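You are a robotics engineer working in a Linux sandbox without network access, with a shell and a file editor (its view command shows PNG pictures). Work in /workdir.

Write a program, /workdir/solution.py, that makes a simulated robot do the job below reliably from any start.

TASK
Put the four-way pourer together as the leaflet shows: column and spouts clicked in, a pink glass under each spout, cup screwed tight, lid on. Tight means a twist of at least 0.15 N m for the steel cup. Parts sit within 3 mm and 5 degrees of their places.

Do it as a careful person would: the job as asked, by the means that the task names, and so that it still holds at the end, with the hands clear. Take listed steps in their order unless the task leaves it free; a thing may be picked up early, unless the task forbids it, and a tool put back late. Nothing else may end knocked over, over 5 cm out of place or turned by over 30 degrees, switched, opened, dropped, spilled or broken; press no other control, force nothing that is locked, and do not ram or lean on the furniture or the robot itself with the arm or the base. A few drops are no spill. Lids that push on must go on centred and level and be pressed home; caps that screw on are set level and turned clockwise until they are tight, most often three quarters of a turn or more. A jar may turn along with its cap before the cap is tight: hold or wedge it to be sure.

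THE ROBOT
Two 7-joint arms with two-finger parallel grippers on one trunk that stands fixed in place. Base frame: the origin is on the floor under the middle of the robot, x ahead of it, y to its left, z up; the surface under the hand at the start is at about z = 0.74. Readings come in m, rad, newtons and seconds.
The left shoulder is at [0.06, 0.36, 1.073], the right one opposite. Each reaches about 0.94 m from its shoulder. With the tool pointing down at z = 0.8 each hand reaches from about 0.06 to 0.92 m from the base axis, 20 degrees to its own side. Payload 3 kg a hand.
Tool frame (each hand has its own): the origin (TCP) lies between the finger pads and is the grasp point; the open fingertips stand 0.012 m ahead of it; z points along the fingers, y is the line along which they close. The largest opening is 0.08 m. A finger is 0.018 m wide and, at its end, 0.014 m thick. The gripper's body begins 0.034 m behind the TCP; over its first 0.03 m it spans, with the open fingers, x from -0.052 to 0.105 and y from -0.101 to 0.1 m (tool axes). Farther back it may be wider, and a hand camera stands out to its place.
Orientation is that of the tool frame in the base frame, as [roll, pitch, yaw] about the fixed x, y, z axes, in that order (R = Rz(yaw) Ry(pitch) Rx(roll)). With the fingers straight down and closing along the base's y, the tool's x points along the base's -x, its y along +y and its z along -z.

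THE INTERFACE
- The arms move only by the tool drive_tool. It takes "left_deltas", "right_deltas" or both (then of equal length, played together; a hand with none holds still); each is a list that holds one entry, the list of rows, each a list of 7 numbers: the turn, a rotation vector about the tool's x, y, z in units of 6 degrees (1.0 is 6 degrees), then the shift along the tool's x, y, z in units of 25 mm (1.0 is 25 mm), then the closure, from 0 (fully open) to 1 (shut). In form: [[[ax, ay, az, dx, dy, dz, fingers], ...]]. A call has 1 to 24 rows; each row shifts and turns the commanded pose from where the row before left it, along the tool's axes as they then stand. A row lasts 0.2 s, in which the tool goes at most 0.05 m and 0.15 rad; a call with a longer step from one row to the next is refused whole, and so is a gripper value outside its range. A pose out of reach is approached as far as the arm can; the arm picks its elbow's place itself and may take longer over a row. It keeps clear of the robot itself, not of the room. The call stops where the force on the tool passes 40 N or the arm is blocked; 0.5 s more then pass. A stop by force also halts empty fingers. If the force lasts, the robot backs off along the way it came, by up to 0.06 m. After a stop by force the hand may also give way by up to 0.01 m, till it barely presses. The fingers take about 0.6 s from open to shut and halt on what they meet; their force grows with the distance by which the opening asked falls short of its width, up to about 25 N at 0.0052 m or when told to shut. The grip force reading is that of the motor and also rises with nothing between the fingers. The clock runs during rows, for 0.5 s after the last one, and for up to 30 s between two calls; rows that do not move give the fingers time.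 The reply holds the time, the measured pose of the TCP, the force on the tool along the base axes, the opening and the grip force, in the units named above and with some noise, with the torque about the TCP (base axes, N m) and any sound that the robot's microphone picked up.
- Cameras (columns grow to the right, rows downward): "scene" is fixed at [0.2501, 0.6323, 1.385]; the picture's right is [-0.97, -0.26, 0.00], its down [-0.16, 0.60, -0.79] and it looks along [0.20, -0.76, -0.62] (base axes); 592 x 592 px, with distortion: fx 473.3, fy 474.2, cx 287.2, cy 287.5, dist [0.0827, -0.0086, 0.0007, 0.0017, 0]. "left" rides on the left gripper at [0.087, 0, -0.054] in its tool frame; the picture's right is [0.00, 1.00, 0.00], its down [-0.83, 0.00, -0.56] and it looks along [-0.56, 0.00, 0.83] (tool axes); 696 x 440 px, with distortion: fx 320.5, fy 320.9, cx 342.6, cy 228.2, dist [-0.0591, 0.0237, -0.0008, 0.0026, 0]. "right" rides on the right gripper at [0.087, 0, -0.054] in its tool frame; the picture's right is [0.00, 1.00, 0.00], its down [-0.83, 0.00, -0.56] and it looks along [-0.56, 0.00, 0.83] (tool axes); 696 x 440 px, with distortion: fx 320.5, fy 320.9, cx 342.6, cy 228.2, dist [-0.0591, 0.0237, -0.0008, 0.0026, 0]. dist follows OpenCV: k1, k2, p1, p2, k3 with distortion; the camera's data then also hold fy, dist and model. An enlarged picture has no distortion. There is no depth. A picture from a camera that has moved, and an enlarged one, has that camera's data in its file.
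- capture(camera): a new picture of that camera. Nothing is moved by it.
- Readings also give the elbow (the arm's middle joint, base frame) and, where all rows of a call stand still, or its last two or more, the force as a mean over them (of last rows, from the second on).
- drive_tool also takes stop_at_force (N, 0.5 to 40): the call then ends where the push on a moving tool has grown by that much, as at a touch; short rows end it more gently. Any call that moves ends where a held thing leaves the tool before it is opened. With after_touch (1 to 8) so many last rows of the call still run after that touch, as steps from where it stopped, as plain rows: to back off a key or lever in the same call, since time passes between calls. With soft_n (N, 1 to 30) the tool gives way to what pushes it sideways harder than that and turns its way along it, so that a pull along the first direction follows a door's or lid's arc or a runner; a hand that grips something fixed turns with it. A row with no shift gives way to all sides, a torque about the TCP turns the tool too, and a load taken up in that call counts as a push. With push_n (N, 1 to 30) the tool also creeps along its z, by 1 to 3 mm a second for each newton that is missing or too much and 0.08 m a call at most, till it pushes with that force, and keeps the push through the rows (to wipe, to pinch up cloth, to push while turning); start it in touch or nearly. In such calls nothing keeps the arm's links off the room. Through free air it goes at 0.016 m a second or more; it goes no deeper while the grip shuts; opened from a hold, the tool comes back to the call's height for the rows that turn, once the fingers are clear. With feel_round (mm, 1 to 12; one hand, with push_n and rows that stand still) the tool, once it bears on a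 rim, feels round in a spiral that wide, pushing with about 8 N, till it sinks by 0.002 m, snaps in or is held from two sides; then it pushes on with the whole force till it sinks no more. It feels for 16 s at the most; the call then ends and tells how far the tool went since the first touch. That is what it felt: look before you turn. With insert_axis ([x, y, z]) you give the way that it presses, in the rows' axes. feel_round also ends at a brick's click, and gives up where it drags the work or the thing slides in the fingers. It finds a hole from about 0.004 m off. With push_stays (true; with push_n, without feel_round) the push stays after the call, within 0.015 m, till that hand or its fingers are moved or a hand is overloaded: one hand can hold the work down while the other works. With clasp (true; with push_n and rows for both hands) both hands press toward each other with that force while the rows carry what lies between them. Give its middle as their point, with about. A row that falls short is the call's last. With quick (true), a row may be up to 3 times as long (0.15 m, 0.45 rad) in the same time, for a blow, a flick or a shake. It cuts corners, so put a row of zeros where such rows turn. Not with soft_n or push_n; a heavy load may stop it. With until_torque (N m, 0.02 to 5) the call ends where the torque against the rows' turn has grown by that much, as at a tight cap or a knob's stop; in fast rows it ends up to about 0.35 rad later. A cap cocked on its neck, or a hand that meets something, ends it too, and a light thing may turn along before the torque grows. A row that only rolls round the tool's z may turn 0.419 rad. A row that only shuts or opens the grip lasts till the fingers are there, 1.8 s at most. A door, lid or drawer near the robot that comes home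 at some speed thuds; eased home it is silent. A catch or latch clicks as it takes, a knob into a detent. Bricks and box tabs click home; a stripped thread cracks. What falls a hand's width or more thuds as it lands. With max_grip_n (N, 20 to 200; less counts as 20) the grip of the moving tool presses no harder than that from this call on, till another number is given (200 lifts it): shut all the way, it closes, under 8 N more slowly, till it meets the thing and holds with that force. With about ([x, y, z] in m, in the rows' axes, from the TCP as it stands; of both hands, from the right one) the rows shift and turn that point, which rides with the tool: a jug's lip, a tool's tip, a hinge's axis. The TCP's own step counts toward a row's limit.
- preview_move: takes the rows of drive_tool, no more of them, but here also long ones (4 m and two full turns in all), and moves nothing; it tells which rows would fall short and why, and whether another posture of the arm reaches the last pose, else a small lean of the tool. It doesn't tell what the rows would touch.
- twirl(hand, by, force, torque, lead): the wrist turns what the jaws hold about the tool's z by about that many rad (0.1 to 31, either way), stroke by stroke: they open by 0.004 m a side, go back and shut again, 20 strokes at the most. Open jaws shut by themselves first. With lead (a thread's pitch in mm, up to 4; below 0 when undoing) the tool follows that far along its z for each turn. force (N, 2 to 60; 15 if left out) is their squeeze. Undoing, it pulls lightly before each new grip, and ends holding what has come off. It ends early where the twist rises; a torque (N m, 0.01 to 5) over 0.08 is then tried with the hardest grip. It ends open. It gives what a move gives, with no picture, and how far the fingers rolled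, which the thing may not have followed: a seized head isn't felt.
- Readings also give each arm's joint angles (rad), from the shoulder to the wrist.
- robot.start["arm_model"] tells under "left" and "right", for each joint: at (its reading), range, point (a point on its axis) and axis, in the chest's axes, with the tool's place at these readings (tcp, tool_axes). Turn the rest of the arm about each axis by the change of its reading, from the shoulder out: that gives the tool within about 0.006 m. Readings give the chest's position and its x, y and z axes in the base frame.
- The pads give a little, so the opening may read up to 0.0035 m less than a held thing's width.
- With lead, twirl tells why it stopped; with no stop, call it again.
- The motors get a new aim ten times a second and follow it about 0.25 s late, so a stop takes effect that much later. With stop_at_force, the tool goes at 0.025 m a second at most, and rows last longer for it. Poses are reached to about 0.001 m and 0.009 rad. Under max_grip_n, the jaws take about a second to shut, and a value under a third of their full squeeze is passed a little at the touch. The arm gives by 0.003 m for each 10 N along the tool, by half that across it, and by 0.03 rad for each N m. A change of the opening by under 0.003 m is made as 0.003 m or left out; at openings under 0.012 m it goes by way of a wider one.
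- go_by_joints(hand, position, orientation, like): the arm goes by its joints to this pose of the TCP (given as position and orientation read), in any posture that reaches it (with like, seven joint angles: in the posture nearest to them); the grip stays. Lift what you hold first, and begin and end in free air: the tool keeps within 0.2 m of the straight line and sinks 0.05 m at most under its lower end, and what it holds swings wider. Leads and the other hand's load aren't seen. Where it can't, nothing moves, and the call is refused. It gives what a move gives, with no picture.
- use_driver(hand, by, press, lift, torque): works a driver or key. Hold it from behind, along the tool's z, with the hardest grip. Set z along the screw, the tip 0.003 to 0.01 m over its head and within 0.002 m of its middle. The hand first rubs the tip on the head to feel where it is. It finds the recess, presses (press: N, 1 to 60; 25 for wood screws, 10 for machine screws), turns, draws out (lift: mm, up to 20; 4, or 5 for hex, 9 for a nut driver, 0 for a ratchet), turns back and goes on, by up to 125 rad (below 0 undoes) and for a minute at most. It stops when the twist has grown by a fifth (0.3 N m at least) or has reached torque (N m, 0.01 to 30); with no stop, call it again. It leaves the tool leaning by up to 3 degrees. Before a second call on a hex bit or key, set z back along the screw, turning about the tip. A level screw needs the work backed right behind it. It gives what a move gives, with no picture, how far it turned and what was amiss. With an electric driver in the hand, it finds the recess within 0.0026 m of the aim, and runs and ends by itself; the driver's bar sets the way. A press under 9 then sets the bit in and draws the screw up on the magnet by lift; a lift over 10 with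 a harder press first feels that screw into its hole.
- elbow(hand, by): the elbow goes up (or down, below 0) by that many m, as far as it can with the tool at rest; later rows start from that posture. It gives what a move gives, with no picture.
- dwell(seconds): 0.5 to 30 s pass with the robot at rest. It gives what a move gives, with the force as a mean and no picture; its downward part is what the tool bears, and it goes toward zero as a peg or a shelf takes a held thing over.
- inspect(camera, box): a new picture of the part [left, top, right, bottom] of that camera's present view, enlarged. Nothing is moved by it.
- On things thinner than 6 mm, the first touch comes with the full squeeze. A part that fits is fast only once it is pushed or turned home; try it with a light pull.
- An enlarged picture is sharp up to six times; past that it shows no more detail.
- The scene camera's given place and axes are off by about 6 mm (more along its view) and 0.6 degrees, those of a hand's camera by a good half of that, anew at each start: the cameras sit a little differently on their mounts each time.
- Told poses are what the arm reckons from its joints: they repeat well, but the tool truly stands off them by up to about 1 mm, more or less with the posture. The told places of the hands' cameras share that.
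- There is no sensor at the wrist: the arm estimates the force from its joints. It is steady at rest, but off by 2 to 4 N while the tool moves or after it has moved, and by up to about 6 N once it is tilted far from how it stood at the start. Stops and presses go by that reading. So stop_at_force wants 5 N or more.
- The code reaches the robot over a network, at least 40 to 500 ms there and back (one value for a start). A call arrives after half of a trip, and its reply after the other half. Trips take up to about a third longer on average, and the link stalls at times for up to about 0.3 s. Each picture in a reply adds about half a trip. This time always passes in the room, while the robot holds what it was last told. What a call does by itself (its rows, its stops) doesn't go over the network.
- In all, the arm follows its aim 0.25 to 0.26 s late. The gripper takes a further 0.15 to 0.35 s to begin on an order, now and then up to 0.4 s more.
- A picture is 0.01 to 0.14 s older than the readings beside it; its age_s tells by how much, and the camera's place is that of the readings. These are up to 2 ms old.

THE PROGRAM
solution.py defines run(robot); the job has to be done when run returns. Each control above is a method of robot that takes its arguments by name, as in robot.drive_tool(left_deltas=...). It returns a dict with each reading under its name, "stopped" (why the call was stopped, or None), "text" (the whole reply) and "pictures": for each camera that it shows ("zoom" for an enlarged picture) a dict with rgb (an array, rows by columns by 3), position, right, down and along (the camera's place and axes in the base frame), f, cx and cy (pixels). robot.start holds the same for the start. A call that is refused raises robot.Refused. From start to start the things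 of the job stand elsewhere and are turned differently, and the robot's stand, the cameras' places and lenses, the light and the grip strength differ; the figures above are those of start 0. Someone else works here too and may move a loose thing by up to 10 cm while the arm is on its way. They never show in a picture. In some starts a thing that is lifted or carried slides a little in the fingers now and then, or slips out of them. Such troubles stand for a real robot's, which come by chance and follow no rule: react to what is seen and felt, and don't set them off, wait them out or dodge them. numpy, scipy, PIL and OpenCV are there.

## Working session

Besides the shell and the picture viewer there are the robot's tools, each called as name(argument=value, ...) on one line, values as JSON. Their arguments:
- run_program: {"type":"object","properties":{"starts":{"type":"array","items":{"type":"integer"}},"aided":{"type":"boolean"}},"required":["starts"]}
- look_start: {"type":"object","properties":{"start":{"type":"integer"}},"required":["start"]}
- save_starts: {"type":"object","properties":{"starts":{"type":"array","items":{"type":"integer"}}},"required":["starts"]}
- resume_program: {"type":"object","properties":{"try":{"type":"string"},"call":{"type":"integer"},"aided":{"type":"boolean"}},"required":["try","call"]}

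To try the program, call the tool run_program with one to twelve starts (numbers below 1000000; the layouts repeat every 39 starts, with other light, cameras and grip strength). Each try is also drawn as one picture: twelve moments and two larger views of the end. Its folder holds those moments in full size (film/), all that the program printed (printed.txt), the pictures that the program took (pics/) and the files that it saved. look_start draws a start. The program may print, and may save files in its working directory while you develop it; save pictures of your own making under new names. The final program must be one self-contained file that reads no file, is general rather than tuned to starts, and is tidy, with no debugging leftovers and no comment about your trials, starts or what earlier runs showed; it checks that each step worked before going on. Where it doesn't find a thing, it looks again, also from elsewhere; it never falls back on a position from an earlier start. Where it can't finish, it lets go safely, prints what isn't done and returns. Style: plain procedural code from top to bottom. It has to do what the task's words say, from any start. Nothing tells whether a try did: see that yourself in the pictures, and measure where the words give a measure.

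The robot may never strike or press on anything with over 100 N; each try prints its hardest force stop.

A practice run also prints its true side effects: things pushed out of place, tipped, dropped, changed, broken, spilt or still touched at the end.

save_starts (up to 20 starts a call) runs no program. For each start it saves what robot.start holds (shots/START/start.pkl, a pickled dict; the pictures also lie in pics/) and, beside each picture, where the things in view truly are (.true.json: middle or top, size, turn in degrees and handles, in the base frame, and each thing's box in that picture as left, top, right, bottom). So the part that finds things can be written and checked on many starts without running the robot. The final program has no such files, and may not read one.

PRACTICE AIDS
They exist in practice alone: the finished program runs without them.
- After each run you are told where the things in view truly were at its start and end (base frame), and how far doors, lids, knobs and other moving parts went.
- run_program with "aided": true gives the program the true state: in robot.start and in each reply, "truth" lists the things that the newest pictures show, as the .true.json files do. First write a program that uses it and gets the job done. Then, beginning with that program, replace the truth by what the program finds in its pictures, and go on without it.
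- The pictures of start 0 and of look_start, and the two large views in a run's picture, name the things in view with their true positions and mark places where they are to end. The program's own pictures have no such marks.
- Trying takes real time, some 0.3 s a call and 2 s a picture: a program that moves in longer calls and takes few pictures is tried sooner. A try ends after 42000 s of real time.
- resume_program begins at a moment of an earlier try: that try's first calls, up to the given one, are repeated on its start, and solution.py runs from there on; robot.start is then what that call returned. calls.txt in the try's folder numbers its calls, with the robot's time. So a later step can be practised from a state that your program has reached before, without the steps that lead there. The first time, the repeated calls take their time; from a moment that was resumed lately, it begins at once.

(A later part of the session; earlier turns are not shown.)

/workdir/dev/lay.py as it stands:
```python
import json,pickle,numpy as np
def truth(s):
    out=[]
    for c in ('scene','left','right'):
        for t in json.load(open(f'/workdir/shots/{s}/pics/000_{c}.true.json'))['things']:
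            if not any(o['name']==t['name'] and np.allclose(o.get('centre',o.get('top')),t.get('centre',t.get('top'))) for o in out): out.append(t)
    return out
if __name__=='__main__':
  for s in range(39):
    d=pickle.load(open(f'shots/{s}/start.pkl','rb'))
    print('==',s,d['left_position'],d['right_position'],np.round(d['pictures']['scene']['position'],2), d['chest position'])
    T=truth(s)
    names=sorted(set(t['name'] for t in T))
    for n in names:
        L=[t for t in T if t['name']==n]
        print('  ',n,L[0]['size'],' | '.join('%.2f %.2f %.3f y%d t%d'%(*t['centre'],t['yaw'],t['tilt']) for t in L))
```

View /workdir/dev/m.png

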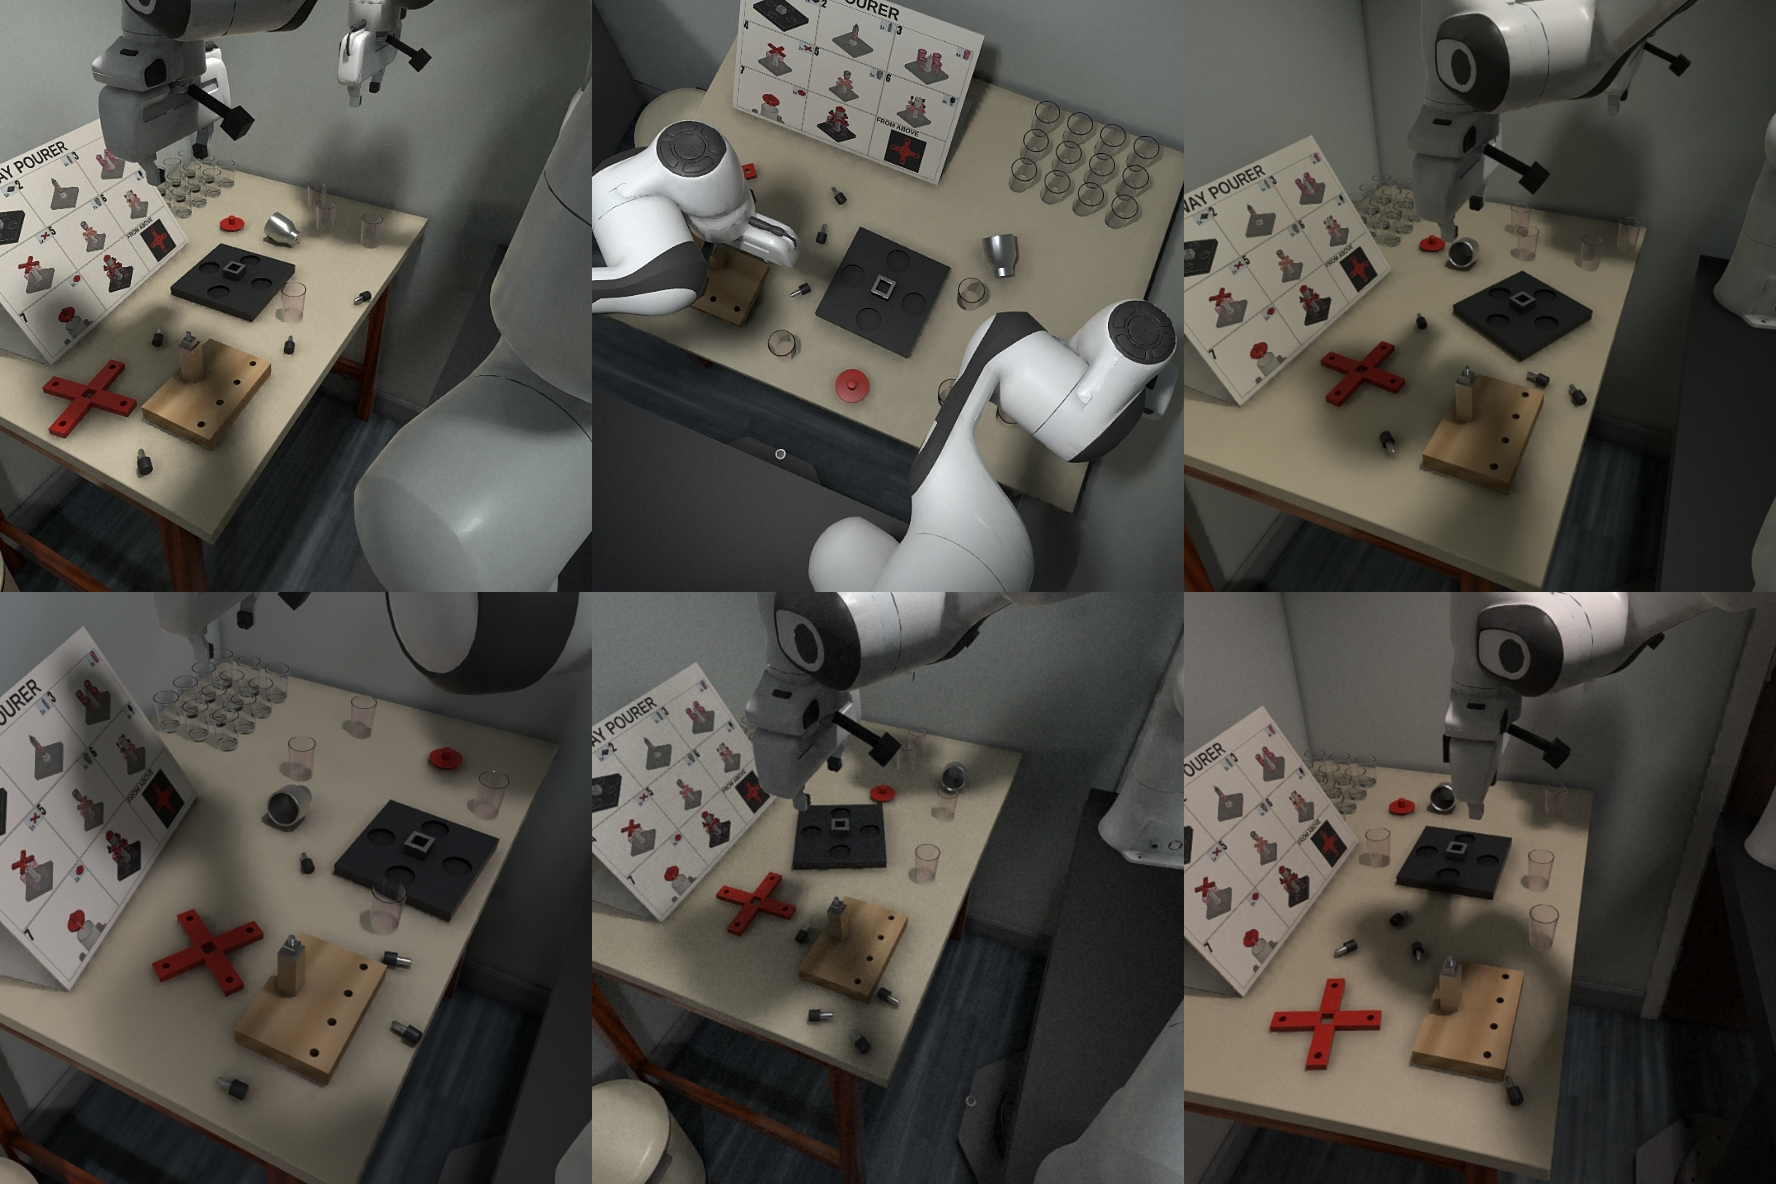

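```bash
cd /workdir; cat > dev/lay2.py <<'E'
from lay import *
import collections
A=collections.defaultdict(list)
for s in range(39):
    T=truth(s)
    cnt=collections.Counter(t['name'] for t in T)
    col=[t for t in T if t['name']=='square column']
    f=[t for t in T if t['name']=='pourer foot'][0]
    print(s,[cnt[k] for k in ['pink shot glass','spout','steel cup','red lid','red cross piece','square column']], col[0]['centre'] if col else None, col[0]['yaw'] if col else None, f['centre'][:2], (f['yaw']+45)%90-45)
    for t in T: A[t['name']].append(t['centre']+[t['tilt']]+t['size'])
for k,v in A.items():
    v=np.array(v); print(k,len(v),v.min(0),v.max(0))
E
cd dev; python3 lay2.py
cat > ../solution.py <<'E'
def run(robot):
    robot.inspect(camera="scene", box=[130,0,400,190])
    robot.inspect(camera="scene", box=[140,0,240,50])
    robot.inspect(camera="scene", box=[220,10,310,70])
    robot.inspect(camera="scene", box=[295,25,390,95])
    robot.inspect(camera="scene", box=[145,25,230,85])
    robot.inspect(camera="scene", box=[210,50,300,110])
    robot.inspect(camera="scene", box=[285,75,375,140])
    robot.inspect(camera="scene", box=[140,70,220,130])
    robot.inspect(camera="scene", box=[205,95,285,150])
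    robot.inspect(camera="scene", box=[275,115,360,180])
E
```

```text
0 [4, 4, 1, 1, 1, 1] [0.443, 0.086, 0.801] -90.0 [0.584, -0.07] 15.0
1 [4, 4, 1, 1, 1, 1] [0.643, 0.136, 0.801] -90.0 [0.628, -0.13] -16.0
2 [4, 4, 1, 1, 1, 1] [0.493, 0.186, 0.801] -90.0 [0.591, -0.078] 2.0
3 [4, 4, 1, 1, 1, 1] [0.443, 0.136, 0.801] -90.0 [0.51, -0.154] -3.0
4 [4, 4, 1, 1, 1, 1] [0.443, 0.136, 0.801] -90.0 [0.45, -0.146] -28.0
5 [4, 4, 1, 1, 1, 1] [0.443, 0.186, 0.801] -90.0 [0.395, -0.122] -4.0
6 [4, 4, 1, 1, 1, 1] [0.493, 0.136, 0.801] -90.0 [0.61, -0.109] 25.0
7 [4, 4, 1, 1, 1, 1] [0.593, 0.186, 0.801] -90.0 [0.672, -0.171] -1.0
8 [4, 4, 1, 1, 1, 1] [0.393, 0.186, 0.801] -90.0 [0.531, -0.08] 4.0
9 [4, 4, 1, 1, 1, 1] [0.543, 0.186, 0.801] -90.0 [0.593, -0.054] -36.0
10 [4, 4, 1, 1, 1, 1] [0.443, 0.136, 0.801] -90.0 [0.469, -0.156] 0.0
11 [4, 4, 1, 1, 1, 1] [0.443, 0.186, 0.801] -90.0 [0.49, -0.063] 35.0
12 [4, 4, 1, 1, 1, 1] [0.493, 0.186, 0.801] -90.0 [0.661, -0.065] 0.0
13 [4, 4, 1, 1, 1, 1] [0.543, 0.186, 0.801] -90.0 [0.686, -0.106] 4.0
14 [4, 4, 1, 1, 1, 1] [0.393, 0.136, 0.801] -90.0 [0.393, -0.115] -39.0
15 [4, 4, 1, 1, 1, 1] [0.493, 0.086, 0.801] -90.0 [0.638, -0.202] 3.0
16 [4, 4, 1, 1, 1, 1] [0.493, 0.136, 0.801] -90.0 [0.616, -0.106] -4.0
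17 [4, 4, 1, 1, 1, 1] [0.493, 0.086, 0.801] -90.0 [0.573, -0.197] -4.0
18 [4, 4, 1, 1, 1, 1] [0.493, 0.136, 0.801] -90.0 [0.555, -0.147] 0.0
19 [4, 4, 1, 1, 1, 1] [0.393, 0.186, 0.801] -90.0 [0.341, -0.066] -5.0
20 [4, 4, 1, 1, 1, 1] [0.443, 0.186, 0.801] -90.0 [0.427, -0.112] 4.0
21 [4, 4, 1, 1, 1, 1] [0.443, 0.136, 0.801] -90.0 [0.459, -0.137] 1.0
22 [4, 4, 1, 1, 1, 1] [0.493, 0.186, 0.801] -90.0 [0.482, -0.044] -25.0
23 [4, 4, 1, 1, 1, 1] [0.493, 0.086, 0.801] -90.0 [0.583, -0.184] 0.0
24 [4, 4, 1, 1, 1, 1] [0.593, 0.186, 0.801] -90.0 [0.685, -0.111] 5.0
25 [4, 4, 1, 1, 1, 1] [0.543, 0.136, 0.801] -90.0 [0.541, -0.139] 7.0
26 [4, 4, 1, 1, 1, 1] [0.543, 0.186, 0.801] -90.0 [0.666, -0.059] -1.0
27 [4, 4, 1, 1, 1, 1] [0.543, 0.186, 0.801] -90.0 [0.634, -0.033] -5.0
28 [4, 4, 1, 1, 1, 1] [0.493, 0.136, 0.801] -90.0 [0.621, -0.205] 4.0
29 [4, 4, 1, 1, 1, 1] [0.543, 0.186, 0.801] -90.0 [0.637, -0.007] 3.0
30 [4, 4, 1, 1, 1, 1] [0.393, 0.186, 0.801] -90.0 [0.514, -0.075] 10.0
31 [4, 4, 1, 1, 1, 1] [0.443, 0.136, 0.801] -90.0 [0.506, -0.081] 1.0
32 [4, 4, 1, 1, 1, 1] [0.393, 0.136, 0.801] -90.0 [0.473, -0.156] 0.0
33 [4, 4, 1, 1, 1, 1] [0.443, 0.186, 0.801] -90.0 [0.565, -0.044] 10.0
34 [4, 4, 1, 1, 1, 1] [0.493, 0.186, 0.801] -90.0 [0.559, -0.115] 2.0
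35 [4, 4, 1, 1, 1, 1] [0.493, 0.136, 0.801] -90.0 [0.648, -0.124] -3.0
36 [4, 4, 1, 1, 1, 1] [0.543, 0.136, 0.801] -90.0 [0.693, -0.116] 8.0
37 [4, 4, 1, 1, 1, 1] [0.543, 0.186, 0.801] -90.0 [0.697, 0.013] 9.0
38 [4, 4, 1, 1, 1, 1] [0.493, 0.186, 0.801] -90.0 [0.618, -0.041] -13.0
pourer foot 39 [ 0.341 -0.205  0.761  0.     0.18   0.18   0.042] [0.697 0.013 0.761 0.    0.18  0.18  0.042]
red cross piece 39 [0.523 0.058 0.746 0.    0.148 0.148 0.012] [0.793 0.28  0.746 0.    0.148 0.148 0.012]
pink shot glass 156 [ 0.239 -0.54   0.772  0.     0.046  0.046  0.064] [0.831 0.058 0.772 0.    0.046 0.046 0.064]
red lid 39 [ 0.334 -0.517  0.754  0.     0.058  0.058  0.028] [ 0.839 -0.169  0.754  0.     0.058  0.058  0.028]
square column 39 [0.393 0.086 0.801 0.    0.024 0.024 0.111] [0.643 0.186 0.801 0.    0.024 0.024 0.111]
spout 156 [ 0.256 -0.206  0.749  0.     0.018  0.018  0.036] [8.03e-01 3.36e-01 7.65e-01 9.10e+01 1.80e-02 1.80e-02 3.60e-02]
steel cup 39 [ 2.97e-01 -5.01e-01  7.67e-01  7.00e+01  5.60e-02  5.60e-02  7.00e-02] [ 8.62e-01 -2.10e-02  7.68e-01  7.30e+01  5.60e-02  5.60e-02  7.00e-02]
pourer leaflet 23 [ 0.759 -0.08   0.873  0.     0.42   0.193  0.265] [0.984 0.118 0.873 0.    0.42  0.193 0.265]
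shot glass 26 [ 0.753 -0.49   0.772  0.     0.046  0.046  0.064] [ 0.953 -0.254  0.772  0.     0.046  0.046  0.064]
```

run_program(starts=[3], aided=true)

```text
start 3: the program ran to its end; ended at 2 s after 10 calls; force stops 0; side effects: none; picture: runs/004_start3/film.png
truly, at the start (base frame, m): pourer foot middle [0.51, -0.154, 0.761], turned -93.0 degrees; red cross piece middle [0.59, 0.215, 0.746], turned 129.0 degrees; pink shot glass middle [0.556, -0.297, 0.772], turned -150.0 degrees; pink shot glass middle [0.391, -0.429, 0.772], turned -21.0 degrees; pink shot glass middle [0.38, -0.33, 0.772], turned 26.0 degrees; pink shot glass middle [0.346, -0.037, 0.772], turned -3.0 degrees; red lid middle [0.334, -0.169, 0.754], turned -174.0 degrees; square column middle [0.443, 0.136, 0.801], turned -90.0 degrees; spout middle [0.569, -0.009, 0.749], turned 106.0 degrees; spout middle [0.453, -0.017, 0.749], turned -121.0 degrees; spout middle [0.65, -0.004, 0.749], turned 155.0 degrees; spout middle [0.336, 0.256, 0.749], turned 90.0 degrees; steel cup middle [0.647, -0.322, 0.768], turned -148.0 degrees
truly, at the end (base frame, m): pourer foot middle [0.51, -0.154, 0.761], turned -93.0 degrees; red cross piece middle [0.59, 0.215, 0.746], turned 129.0 degrees; pink shot glass middle [0.556, -0.297, 0.772], turned -150.0 degrees; pink shot glass middle [0.391, -0.429, 0.772], turned -21.0 degrees; pink shot glass middle [0.38, -0.33, 0.772], turned 26.0 degrees; pink shot glass middle [0.346, -0.037, 0.772], turned -3.0 degrees; red lid middle [0.334, -0.169, 0.754], turned -174.0 degrees; square column middle [0.443, 0.136, 0.801], turned -90.0 degrees; spout middle [0.569, -0.009, 0.749], turned 106.0 degrees; spout middle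 [0.453, -0.017, 0.749], turned -121.0 degrees; spout middle [0.65, -0.004, 0.749], turned 155.0 degrees; spout middle [0.336, 0.256, 0.749], turned 90.0 degrees; steel cup middle [0.647, -0.322, 0.768], turned -148.0 degrees
```

```bash
cd /workdir; ls -R runs/004_start3 | head -60; cat runs/004_start3/calls.txt; cat runs/004_start3/pics/*zoom.json | head -3; python3 -c "
from PIL import Image; import glob
fs=sorted(glob.glob('runs/004_start3/pics/*zoom*.png'))
print([Image.open(f).size for f in fs])
M=Image.new('RGB',(1500,1140))
for i,f in enumerate(fs[1:]):
    im=Image.open(f); im.thumbnail((500,380)); M.paste(im,(i%3*500,i//3*380))
M.save('dev/m.png')
"; cd dev; python3 -c "
from lay import *
for s in range(39):
    for t in truth(s):
        if t['name']=='spout' and t['tilt']!=91: print(s,t)
        if t['name']=='steel cup' and t['tilt']!=73: print(s,t)
"
```

```text
runs/004_start3:
calls.txt
film
film.png
pics
printed.txt
solution.py

runs/004_start3/film:
00_0s.png
01_0s.png
02_0s.png
03_0s.png
04_0s.png
05_0s.png
06_2s.png
07_2s.png
08_2s.png
09_2s.png
10_2s.png
11_2s.png

runs/004_start3/pics:
000_left.json
000_left.png
000_right.json
000_right.png
000_scene.json
000_scene.png
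001_zoom.json
001_zoom.png
002_zoom.json
002_zoom.png
003_zoom.json
003_zoom.png
004_zoom.json
004_zoom.png
005_zoom.json
005_zoom.png
006_zoom.json
006_zoom.png
007_zoom.json
007_zoom.png
008_zoom.json
008_zoom.png
009_zoom.json
009_zoom.png
010_zoom.json
010_zoom.png
1 0.1 s inspect
2 0.2 s inspect
3 0.4 s inspect
4 0.6 s inspect
5 0.7 s inspect
6 0.9 s inspect
7 1.0 s inspect
8 1.2 s inspect
9 1.4 s inspect
10 1.5 s inspect
{"position": [0.1185, -0.297, 2.1155], "right": [0.3822, -0.9241, 0.0], "down": [-0.8836, -0.3654, -0.293], "along": [0.2707, 0.112, -0.9561], "f": 1757.3, "cx": 344.6, "cy": 665.1, "age_s": 0.028}{"position": [0.1185, -0.297, 2.1155], "right": [0.3822, -0.9241, 0.0], "down": [-0.8836, -0.3654, -0.293], "along": [0.2707, 0.112, -0.9561], "f": 4768.3, "cx": 872.0, "cy": 1804.9, "age_s": 0.044}{"position": [0.1185, -0.297, 2.1155], "right": [0.3822, -0.9241, 0.0], "down": [-0.8836, -0.3654, -0.293], "along": [0.2707, 0.112, -0.9561], "f": 5285.0, "cx": 442.4, "cy": 1918.0, "age_s": 0.027}{"position": [0.1185, -0.297, 2.1155], "right": [0.3822, -0.9241, 0.0], "down": [-0.8836, -0.3654, -0.293], "along": [0.2707, 0.112, -0.9561], "f": 5004.7, "cx": -47.5, "cy": 1708.2, "age_s": 0.03}{"position": [0.1185, -0.297, 2.1155], "right": [0.3822, -0.9241, 0.0], "down": [-0.8836, -0.3654, -0.293], "along": [0.2707, 0.112, -0.9561], "f": 5598.6, "cx": 990.4, "cy": 1909.8, "age_s": 0.046}{"position": [0.1185, -0.297, 2.1155], "right": [0.3822, -0.9241, 0.0], "down": [-0.8836, -0.3654, -0.293], "along": [0.2707, 0.112, -0.9561], "f": 5275.3, "cx": 508.3, "cy": 1656.0, "age_s": 0.048}{"position": [0.1185, -0.297, 2.1155], "right": [0.3822, -0.9241, 0.0], "down": [-0.8836, -0.3654, -0.293], "along": [0.2707, 0.112, -0.9561], "f": 5270.5, "cx": 15.1, "cy": 1475.8, "age_s":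 0.031}{"position": [0.1185, -0.297, 2.1155], "right": [0.3822, -0.9241, 0.0], "down": [-0.8836, -0.3654, -0.293], "along": [0.2707, 0.112, -0.9561], "f": 5933.4, "cx": 1088.7, "cy": 1678.6, "age_s": 0.024}{"position": [0.1185, -0.297, 2.1155], "right": [0.3822, -0.9241, 0.0], "down": [-0.8836, -0.3654, -0.293], "along": [0.2707, 0.112, -0.9561], "f": 5927.2, "cx": 608.4, "cy": 1513.4, "age_s": 0.04}{"position": [0.1185, -0.297, 2.1155], "right": [0.3822, -0.9241, 0.0], "down": [-0.8836, -0.3654, -0.293], "along": [0.2707, 0.112, -0.9561], "f": 5576.9, "cx": 85.4, "cy": 1268.5, "age_s": 0.042}[(592, 592), (592, 592), (592, 592), (592, 592), (592, 592), (592, 592), (592, 592), (592, 592), (592, 592), (592, 592)]
14 {'name': 'steel cup', 'centre': [0.318, -0.421, 0.767], 'size': [0.056, 0.056, 0.07], 'yaw': -168.0, 'tilt': 70, 'foot_top_z': [0.721, 0.814], 'box': [460, 129, 505, 181]}
37 {'name': 'steel cup', 'centre': [0.456, -0.457, 0.767], 'size': [0.056, 0.056, 0.07], 'yaw': -158.0, 'tilt': 70, 'foot_top_z': [0.721, 0.814], 'box': [419, 206, 455, 247]}
38 {'name': 'spout', 'centre': [0.428, 0.117, 0.765], 'size': [0.018, 0.018, 0.036], 'yaw': -158.0, 'tilt': 0, 'foot_top_z': [0.747, 0.783], 'box': [272, 368, 285, 385]}
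```

View /workdir/dev/m.png

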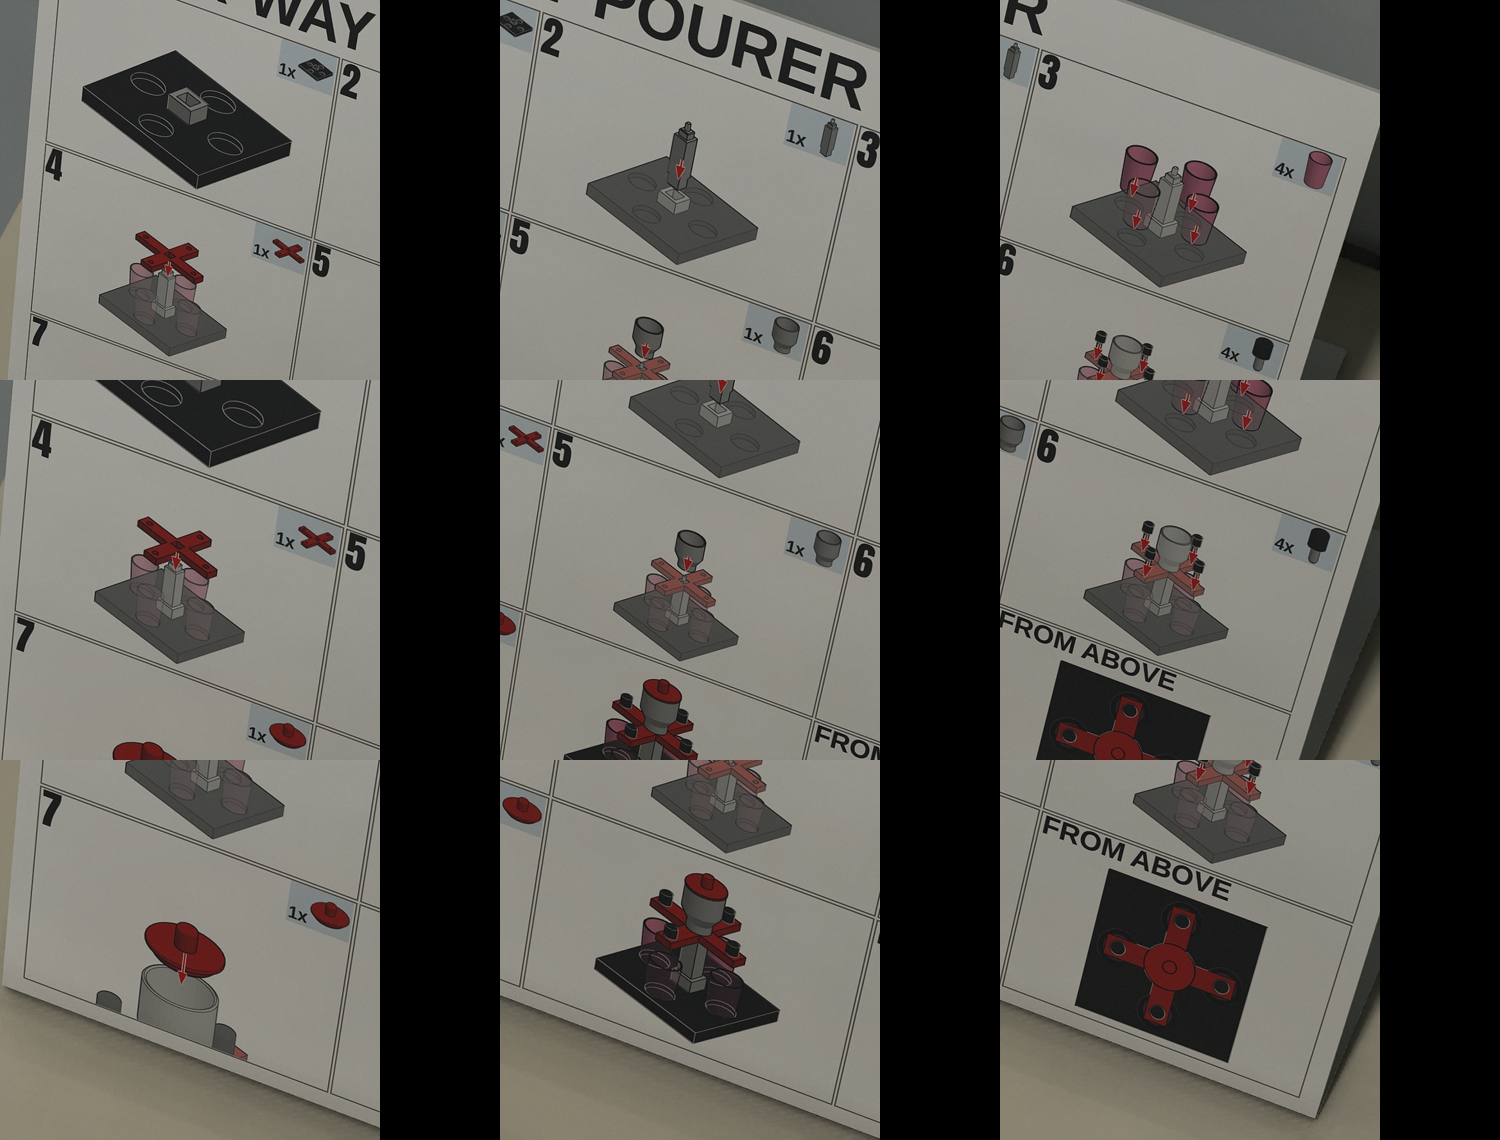

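```bash
cd /workdir; cat > dev/base0.py <<'E'
import numpy as np, time, os
from scipy.spatial.transform import Rotation as Rot
S={}
def note(r):
    S['r']=r; return r
def pose(h):
    r=S['r']; return np.array(r[h+'_position']),Rot.from_euler('xyz',r[h+'_orientation']).as_matrix()
DOWN=np.diag([-1.,1,-1])
def Rz(a): return Rot.from_euler('z',a,degrees=True).as_matrix()
def Ry(a): return Rot.from_euler('y',a,degrees=True).as_matrix()
G={'left':0,'right':0}
def move(robot,h,p,R,g=None,**kw):
    if g is not None: G[h]=g
    p0,R0=pose(h); p=np.array(p,float)
    rv=Rot.from_matrix(R0.T@R).as_rotvec()
    n=max(1,int(np.ceil(max(np.linalg.norm(p-p0)/0.045,np.linalg.norm(rv)/0.14))))
    rows=[]
    for i in range(n):
        Ri=R0@Rot.from_rotvec(rv*i/n).as_matrix()
        rows.append([*map(float,np.degrees(rv/n)/6),*map(float,Ri.T@(p-p0)/n/0.025),G[h]])
    for i in range(0,n,24):
        r=note(robot.drive_tool(**{h+'_deltas':[rows[i:i+24]]},**kw))
    q,Q=pose(h)
    print('move',h,n,np.round((q-p)*1000,1),np.round(np.degrees(Rot.from_matrix(R.T@Q).as_rotvec()),2),r['stopped'],list(r['pictures']),r['time'])
    return r
CAM=np.array([0.087,0,-0.054]); AL=np.array([-0.563,0,0.826])
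def view(robot,h,pt,dist,yaw,lean):
    R=Rz(yaw)@Ry(lean)@DOWN
    p=np.array(pt)-R@AL*dist-R@CAM
    move(robot,h,p,R)
    return robot.capture(camera=h)
def zoom(robot,h,k=3):
    c=robot.start['pictures'][h]
    return robot.inspect(camera=h,box=[int(c['cx']-348/k),int(c['cy']-220/k),int(c['cx']+348/k),int(c['cy']+220/k)])
E
cat dev/base0.py - > solution.py <<'E'
def run(robot):
    note(robot.start)
    print(os.getcwd(), os.path.exists('/workdir/dev/base0.py'), [a for a in dir(robot) if not a.startswith('_')])
    r=view(robot,'right',[0.51,-0.154,0.76],0.25,0,34.3)
    print(S['r']['text']); print(S['r'].keys()); print(r['text']); print(r.keys()); print(r['truth'])
    zoom(robot,'right',4)
    view(robot,'right',[0.51,-0.154,0.77],0.2,0,-10); zoom(robot,'right',3)
    view(robot,'right',[0.647,-0.322,0.768],0.25,0,34.3); zoom(robot,'right',3)
    view(robot,'right',[0.647,-0.322,0.768],0.2,-58,-20); zoom(robot,'right',3)
    view(robot,'right',[0.556,-0.297,0.772],0.2,0,-20); zoom(robot,'right',3)
    view(robot,'right',[0.334,-0.169,0.754],0.25,80,-10); zoom(robot,'right',4)
    move(robot,'right',[0.4,-0.45,1.05],DOWN)
    view(robot,'left',[0.443,0.136,0.81],0.25,0,34.3); zoom(robot,'left',2)
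    view(robot,'left',[0.443,0.136,0.82],0.2,-60,-30); zoom(robot,'left',2.5)
    view(robot,'left',[0.59,0.215,0.75],0.3,0,34.3); zoom(robot,'left',2.5)
    view(robot,'left',[0.569,-0.009,0.749],0.25,0,34.3); zoom(robot,'left',6)
    print(robot.preview_move(left_deltas=[[[0,0,0,-20,0,0,0],[0,0,0,-10,0,0,0]]]))
E
```

```text
(no output)
```

run_program(starts=[3], aided=true)

```text
start 3: the program ran to its end; ended at 30 s after 32 calls; force stops 0; side effects: none; picture: runs/005_start3/film.png
truly, at the start (base frame, m): pourer foot middle [0.51, -0.154, 0.761], turned -93.0 degrees; red cross piece middle [0.59, 0.215, 0.746], turned 129.0 degrees; pink shot glass middle [0.556, -0.297, 0.772], turned -150.0 degrees; pink shot glass middle [0.391, -0.429, 0.772], turned -21.0 degrees; pink shot glass middle [0.38, -0.33, 0.772], turned 26.0 degrees; pink shot glass middle [0.346, -0.037, 0.772], turned -3.0 degrees; red lid middle [0.334, -0.169, 0.754], turned -174.0 degrees; square column middle [0.443, 0.136, 0.801], turned -90.0 degrees; spout middle [0.569, -0.009, 0.749], turned 106.0 degrees; spout middle [0.453, -0.017, 0.749], turned -121.0 degrees; spout middle [0.65, -0.004, 0.749], turned 155.0 degrees; spout middle [0.336, 0.256, 0.749], turned 90.0 degrees; steel cup middle [0.647, -0.322, 0.768], turned -148.0 degrees
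truly, at the end (base frame, m): pourer foot middle [0.51, -0.154, 0.761], turned -93.0 degrees; red cross piece middle [0.59, 0.215, 0.746], turned 129.0 degrees; pink shot glass middle [0.556, -0.297, 0.772], turned -150.0 degrees; pink shot glass middle [0.391, -0.429, 0.772], turned -21.0 degrees; pink shot glass middle [0.38, -0.33, 0.772], turned 26.0 degrees; pink shot glass middle [0.346, -0.037, 0.772], turned -3.0 degrees; red lid middle [0.334, -0.169, 0.754], turned -174.0 degrees; square column middle [0.443, 0.136, 0.801], turned -90.0 degrees; spout middle [0.569, -0.009, 0.749], turned 106.0 degrees; spout middle [0.453, -0.017, 0.749], turned -121.0 degrees; spout middle [0.65, -0.004, 0.749], turned 155.0 degrees; spout middle [0.336, 0.256, 0.749], turned 90.0 degrees; steel cup middle [0.647, -0.322, 0.768], turned -148.0 degrees; pourer leaflet middle [0.836, 0.044, 0.873], turned -90.0 degrees; shot glass middle [0.803, -0.304, 0.772], turned 90.0 degrees; shot glass middle [0.865, -0.304, 0.772], turned -122.0 degrees
es the last pose from here)', 'left hand would fall short': 'row 1, 2 (row 1: the arm is stretched; short by 0.453 m and 0.0 rad; no clear posture reaches the last pose from here)', 'truth': [{'name': 'pourer foot', 'centre': [0.51, -0.154, 0.761], 'size': [0.18, 0.18, 0.042], 'yaw': -93.0, 'tilt': 0, 'foot_top_z': [0.74, 0.782]}, {'name': 'red cross piece', 'centre': [0.59, 0.215, 0.746], 'size': [0.148, 0.148, 0.012], 'yaw': 129.0, 'tilt': 0, 'foot_top_z': [0.74, 0.752]}, {'name': 'pink shot glass', 'centre': [0.556, -0.297, 0.772], 'size': [0.046, 0.046, 0.064], 'yaw': -150.0, 'tilt': 0, 'foot_top_z': [0.74, 0.804]}, {'name': 'pink shot glass', 'centre': [0.391, -0.429, 0.772], 'size': [0.046, 0.046, 0.064], 'yaw': -21.0, 'tilt':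 0, 'foot_top_z': [0.74, 0.804]}, {'name': 'pink shot glass', 'centre': [0.38, -0.33, 0.772], 'size': [0.046, 0.046, 0.064], 'yaw': 26.0, 'tilt': 0, 'foot_top_z': [0.74, 0.804]}, {'name': 'pink shot glass', 'centre': [0.346, -0.037, 0.772], 'size': [0.046, 0.046, 0.064], 'yaw': -3.0, 'tilt': 0, 'foot_top_z': [0.74, 0.804]}, {'name': 'red lid', 'centre': [0.334, -0.169, 0.754], 'size': [0.058, 0.058, 0.028], 'yaw': -174.0, 'tilt': 0, 'foot_top_z': [0.74, 0.768]}, {'name': 'square column', 'centre': [0.443, 0.136, 0.801], 'size': [0.024, 0.024, 0.111], 'yaw': -90.0, 'tilt': 0, 'foot_top_z': [0.746, 0.857]}, {'name': 'spout', 'centre': [0.569, -0.009, 0.749], 'size': [0.018, 0.018, 0.036], 'yaw': 106.0, 'tilt': 91, 'foot_top_z': [0.738, 0.76]}, {'name': 'spout', 'centre': [0.453, -0.017, 0.749], 'size': [0.018, 0.018, 0.036], 'yaw': -121.0, 'tilt': 91, 'foot_top_z': [0.738, 0.76]}, {'name': 'spout', 'centre': [0.65, -0.004, 0.749], 'size': [0.018, 0.018, 0.036], 'yaw': 155.0, 'tilt': 91, 'foot_top_z': [0.738, 0.76]}, {'name': 'spout', 'centre': [0.336, 0.256, 0.749], 'size': [0.018, 0.018, 0.036], 'yaw': 90.0, 'tilt': 91, 'foot_top_z': [0.738, 0.76]}, {'name': 'steel cup', 'centre': [0.647, -0.322, 0.768], 'size': [0.056, 0.056, 0.07], 'yaw': -148.0, 'tilt': 73, 'foot_top_z': [0.73, 0.805]}, {'name': 'pourer leaflet', 'centre': [0.836, 0.044, 0.873], 'size': [0.42, 0.193, 0.265], 'yaw': -90.0, 'tilt': 0, 'foot_top_z': [0.74, 1.005]}, {'name': 'shot glass', 'centre': [0.803, -0.304, 0.772], 'size': [0.046, 0.046, 0.064], 'yaw': 90.0, 'tilt': 0, 'foot_top_z': [0.74, 0.804]}, {'name': 'shot glass', 'centre': [0.865, -0.304, 0.772], 'size': [0.046, 0.046, 0.064], 'yaw': -122.0, 'tilt': 0, 'foot_top_z': [0.74, 0.804]}], 'pictures': {}}
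```

```bash
cd /workdir; cut -c1-700 runs/005_start3/printed.txt; ls runs/005_start3/pics | grep png | tr '\n' ' '; cat > dev/mont.py <<'E'
import sys,glob
from PIL import Image,ImageDraw
def mont(fs,cols,out='/workdir/dev/m.png',scale=1.0,gain=1.0):
    ims=[Image.open(f).convert('RGB') for f in fs]
    w=int(max(i.size[0] for i in ims)*scale);h=int(max(i.size[1] for i in ims)*scale)
    M=Image.new('RGB',(w*cols,h*((len(ims)+cols-1)//cols)))
    for i,(f,im) in enumerate(zip(fs,ims)):
        im=im.resize((int(im.size[0]*scale),int(im.size[1]*scale)),Image.LANCZOS)
        if gain!=1: im=im.point(lambda v:255*(v/255)**(1/gain))
        ImageDraw.Draw(im).text((3,3),f.split('/')[-1],fill=(255,255,0)); M.paste(im,(i%cols*w,i//cols*h))
    M.save(out)
if __name__=='__main__':
    mont(sys.argv[4:],int(sys.argv[1]),scale=float(sys.argv[2]),gain=float(sys.argv[3]))
E
python3 dev/mont.py 3 0.9 1.4 runs/005_start3/pics/*zoom.png
```

```text
/workdir/runs/005_start3 True ['Refused', 'start']
move right 9 [-0.8  0.1 -1. ] [0.09 0.02 0.17] None [] 2.4
time: 2.4
left_position: [0.409, 0.0335, 1.0579]
left_orientation: [3.141, 0.0, 3.142]
left_wrist_force: [1.1, 0.3, 1.5]
left_moment: [-0.04, 0.23, -0.11]
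left_width: 0.0801
left_gripper_force: 0.1
left_joint angles: [0.607, -0.194, 0.14, 2.323, 0.031, 1.011, 0.728]
left_elbow: [0.0691, 0.34, 1.3991]
right_position: [0.5507, -0.1539, 0.9153]
right_orientation: [-3.138, -0.599, 3.138]
right_wrist_force: [0.6, -1.2, -0.8]
right_moment: [0.04, -0.06, 0.04]
right_width: 0.0801
right_gripper_force: 0.1
right_joint angles: [0.014, 0.508, 0.36, 1.784, 0.038, 1.442, 0.368]
right_elbow: [0.2809, -0.3279, 1.312]
right joints allow a turn about the tool's z of: [1.745, -4.712]
chest position: [-0.0002, -0.0, 1.0731]
chest axes: [[1.0, 0.0001, 0.0001], [-0.0001, 1.0, 0.0001], [-0.0001, -0.0001, 1.0]]
dict_keys(['stopped', 'text', 'time', 'left_position', 'left_orientation', 'left_wrist_force', 'left_moment', 'left_width', 'left_gripper_force', 'left_joint angles', 'left_elbow', 'right_position', 'right_orientation', 'right_wrist_force', 'right_moment', 'right_width', 'right_gripper_force', 'right_joint angles', 'right_elbow', "right joints allow a turn about the tool's z of", 'chest position', 'chest axes', 'truth', 'pictures'])
taken
dict_keys(['stopped', 'text', 'taken', 'truth', 'pictures'])
[{'name': 'pourer foot', 'centre': [0.51, -0.154, 0.761], 'size': [0.18, 0.18, 0.042], 'yaw': -93.0, 'tilt': 0, 'foot_top_z': [0.74, 0.782]}, {'name': 'red cross piece', 'centre': [0.59, 0.215, 0.746], 'size': [0.148, 0.148, 0.012], 'yaw': 129.0, 'tilt': 0, 'foot_top_z': [0.74, 0.752]}, {'name': 'pink shot glass', 'centre': [0.556, -0.297, 0.772], 'size': [0.046, 0.046, 0.064], 'yaw': -150.0, 'tilt': 0, 'foot_top_z': [0.74, 0.804]}, {'name': 'pink shot glass', 'centre': [0.391, -0.429, 0.772], 'size': [0.046, 0.046, 0.064], 'yaw': -21.0, 'tilt': 0, 'foot_top_z': [0.74, 0.804]}, {'name': 'pink shot glass', 'centre': [0.38, -0.33, 0.772], 'size':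 [0.046, 0.046, 0.064], 'yaw': 26.0, 'tilt': 0, 
move right 6 [-0.3 -0.6  0.8] [-0.21 -0.08 -0.02] None [] 5.0
move right 7 [ 0.7  0.  -0.7] [ 0.21  0.08 -0.17] None [] 7.4
move right 10 [0.5 1.2 1.3] [-0.37 -0.23  0.02] None [] 10.3
move right 8 [-0.  -0.2  0.4] [-0.1   0.18 -0.02] None [] 12.8
move right 11 [0.1 0.5 0.4] [-0.17  0.2   0.21] None [] 16.7
move right 11 [ 0.1 -0.9 -0.1] [0.03 0.11 0.38] None [] 19.8
move left 5 [-0.2  0.   0.8] [0.33 0.08 0.08] None [] 21.4
move left 11 [-0.3  0.8 -0.6] [-0.14 -0.02  0.42] None [] 24.5
move left 11 [ 0.5 -0.1 -0.7] [ 0.18  0.19 -0.31] None [] 27.7
move left 6 [-0.4  1.  -0.6] [-0.44 -0.09  0.17] None [] 29.8
{'stopped': None, 'text': 'left hand would fall short: row 1, 2 (row 1: the arm is stretched; short by 0.453 m and 0.0 rad; no clear posture reaches the last pose from here)', 'left hand would fall short': 'row 1, 2 (row 1: the arm is stretched; short by 0.453 m and 0.0 rad; no clear posture reaches the last pose from here)', 'truth': [{'name': 'pourer foot', 'centre': [0.51, -0.154, 0.761], 'size': [0.18, 0.18, 0.042], 'yaw': -93.0, 'tilt': 0, 'foot_top_z': [0.74, 0.782]}, {'name': 'red cross piece', 'centre': [0.59, 0.215, 0.746], 'size': [0.148, 0.148, 0.012], 'yaw': 129.0, 'tilt': 0, 'foot_top_z': [0.74, 0.752]}, {'name': 'pink shot glass', 'centre': [0.556, -0.297, 0.772], 'size': [0.04
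000_left.png 000_right.png 000_scene.png 002_right.png 003_zoom.png 005_right.png 007_zoom.png 009_right.png 010_zoom.png 013_right.png 014_zoom.png 016_right.png 017_zoom.png 020_right.png 021_zoom.png 024_left.png 025_zoom.png 028_left.png 029_zoom.png 031_left.png 032_zoom.png 035_left.png 036_zoom.png 
```

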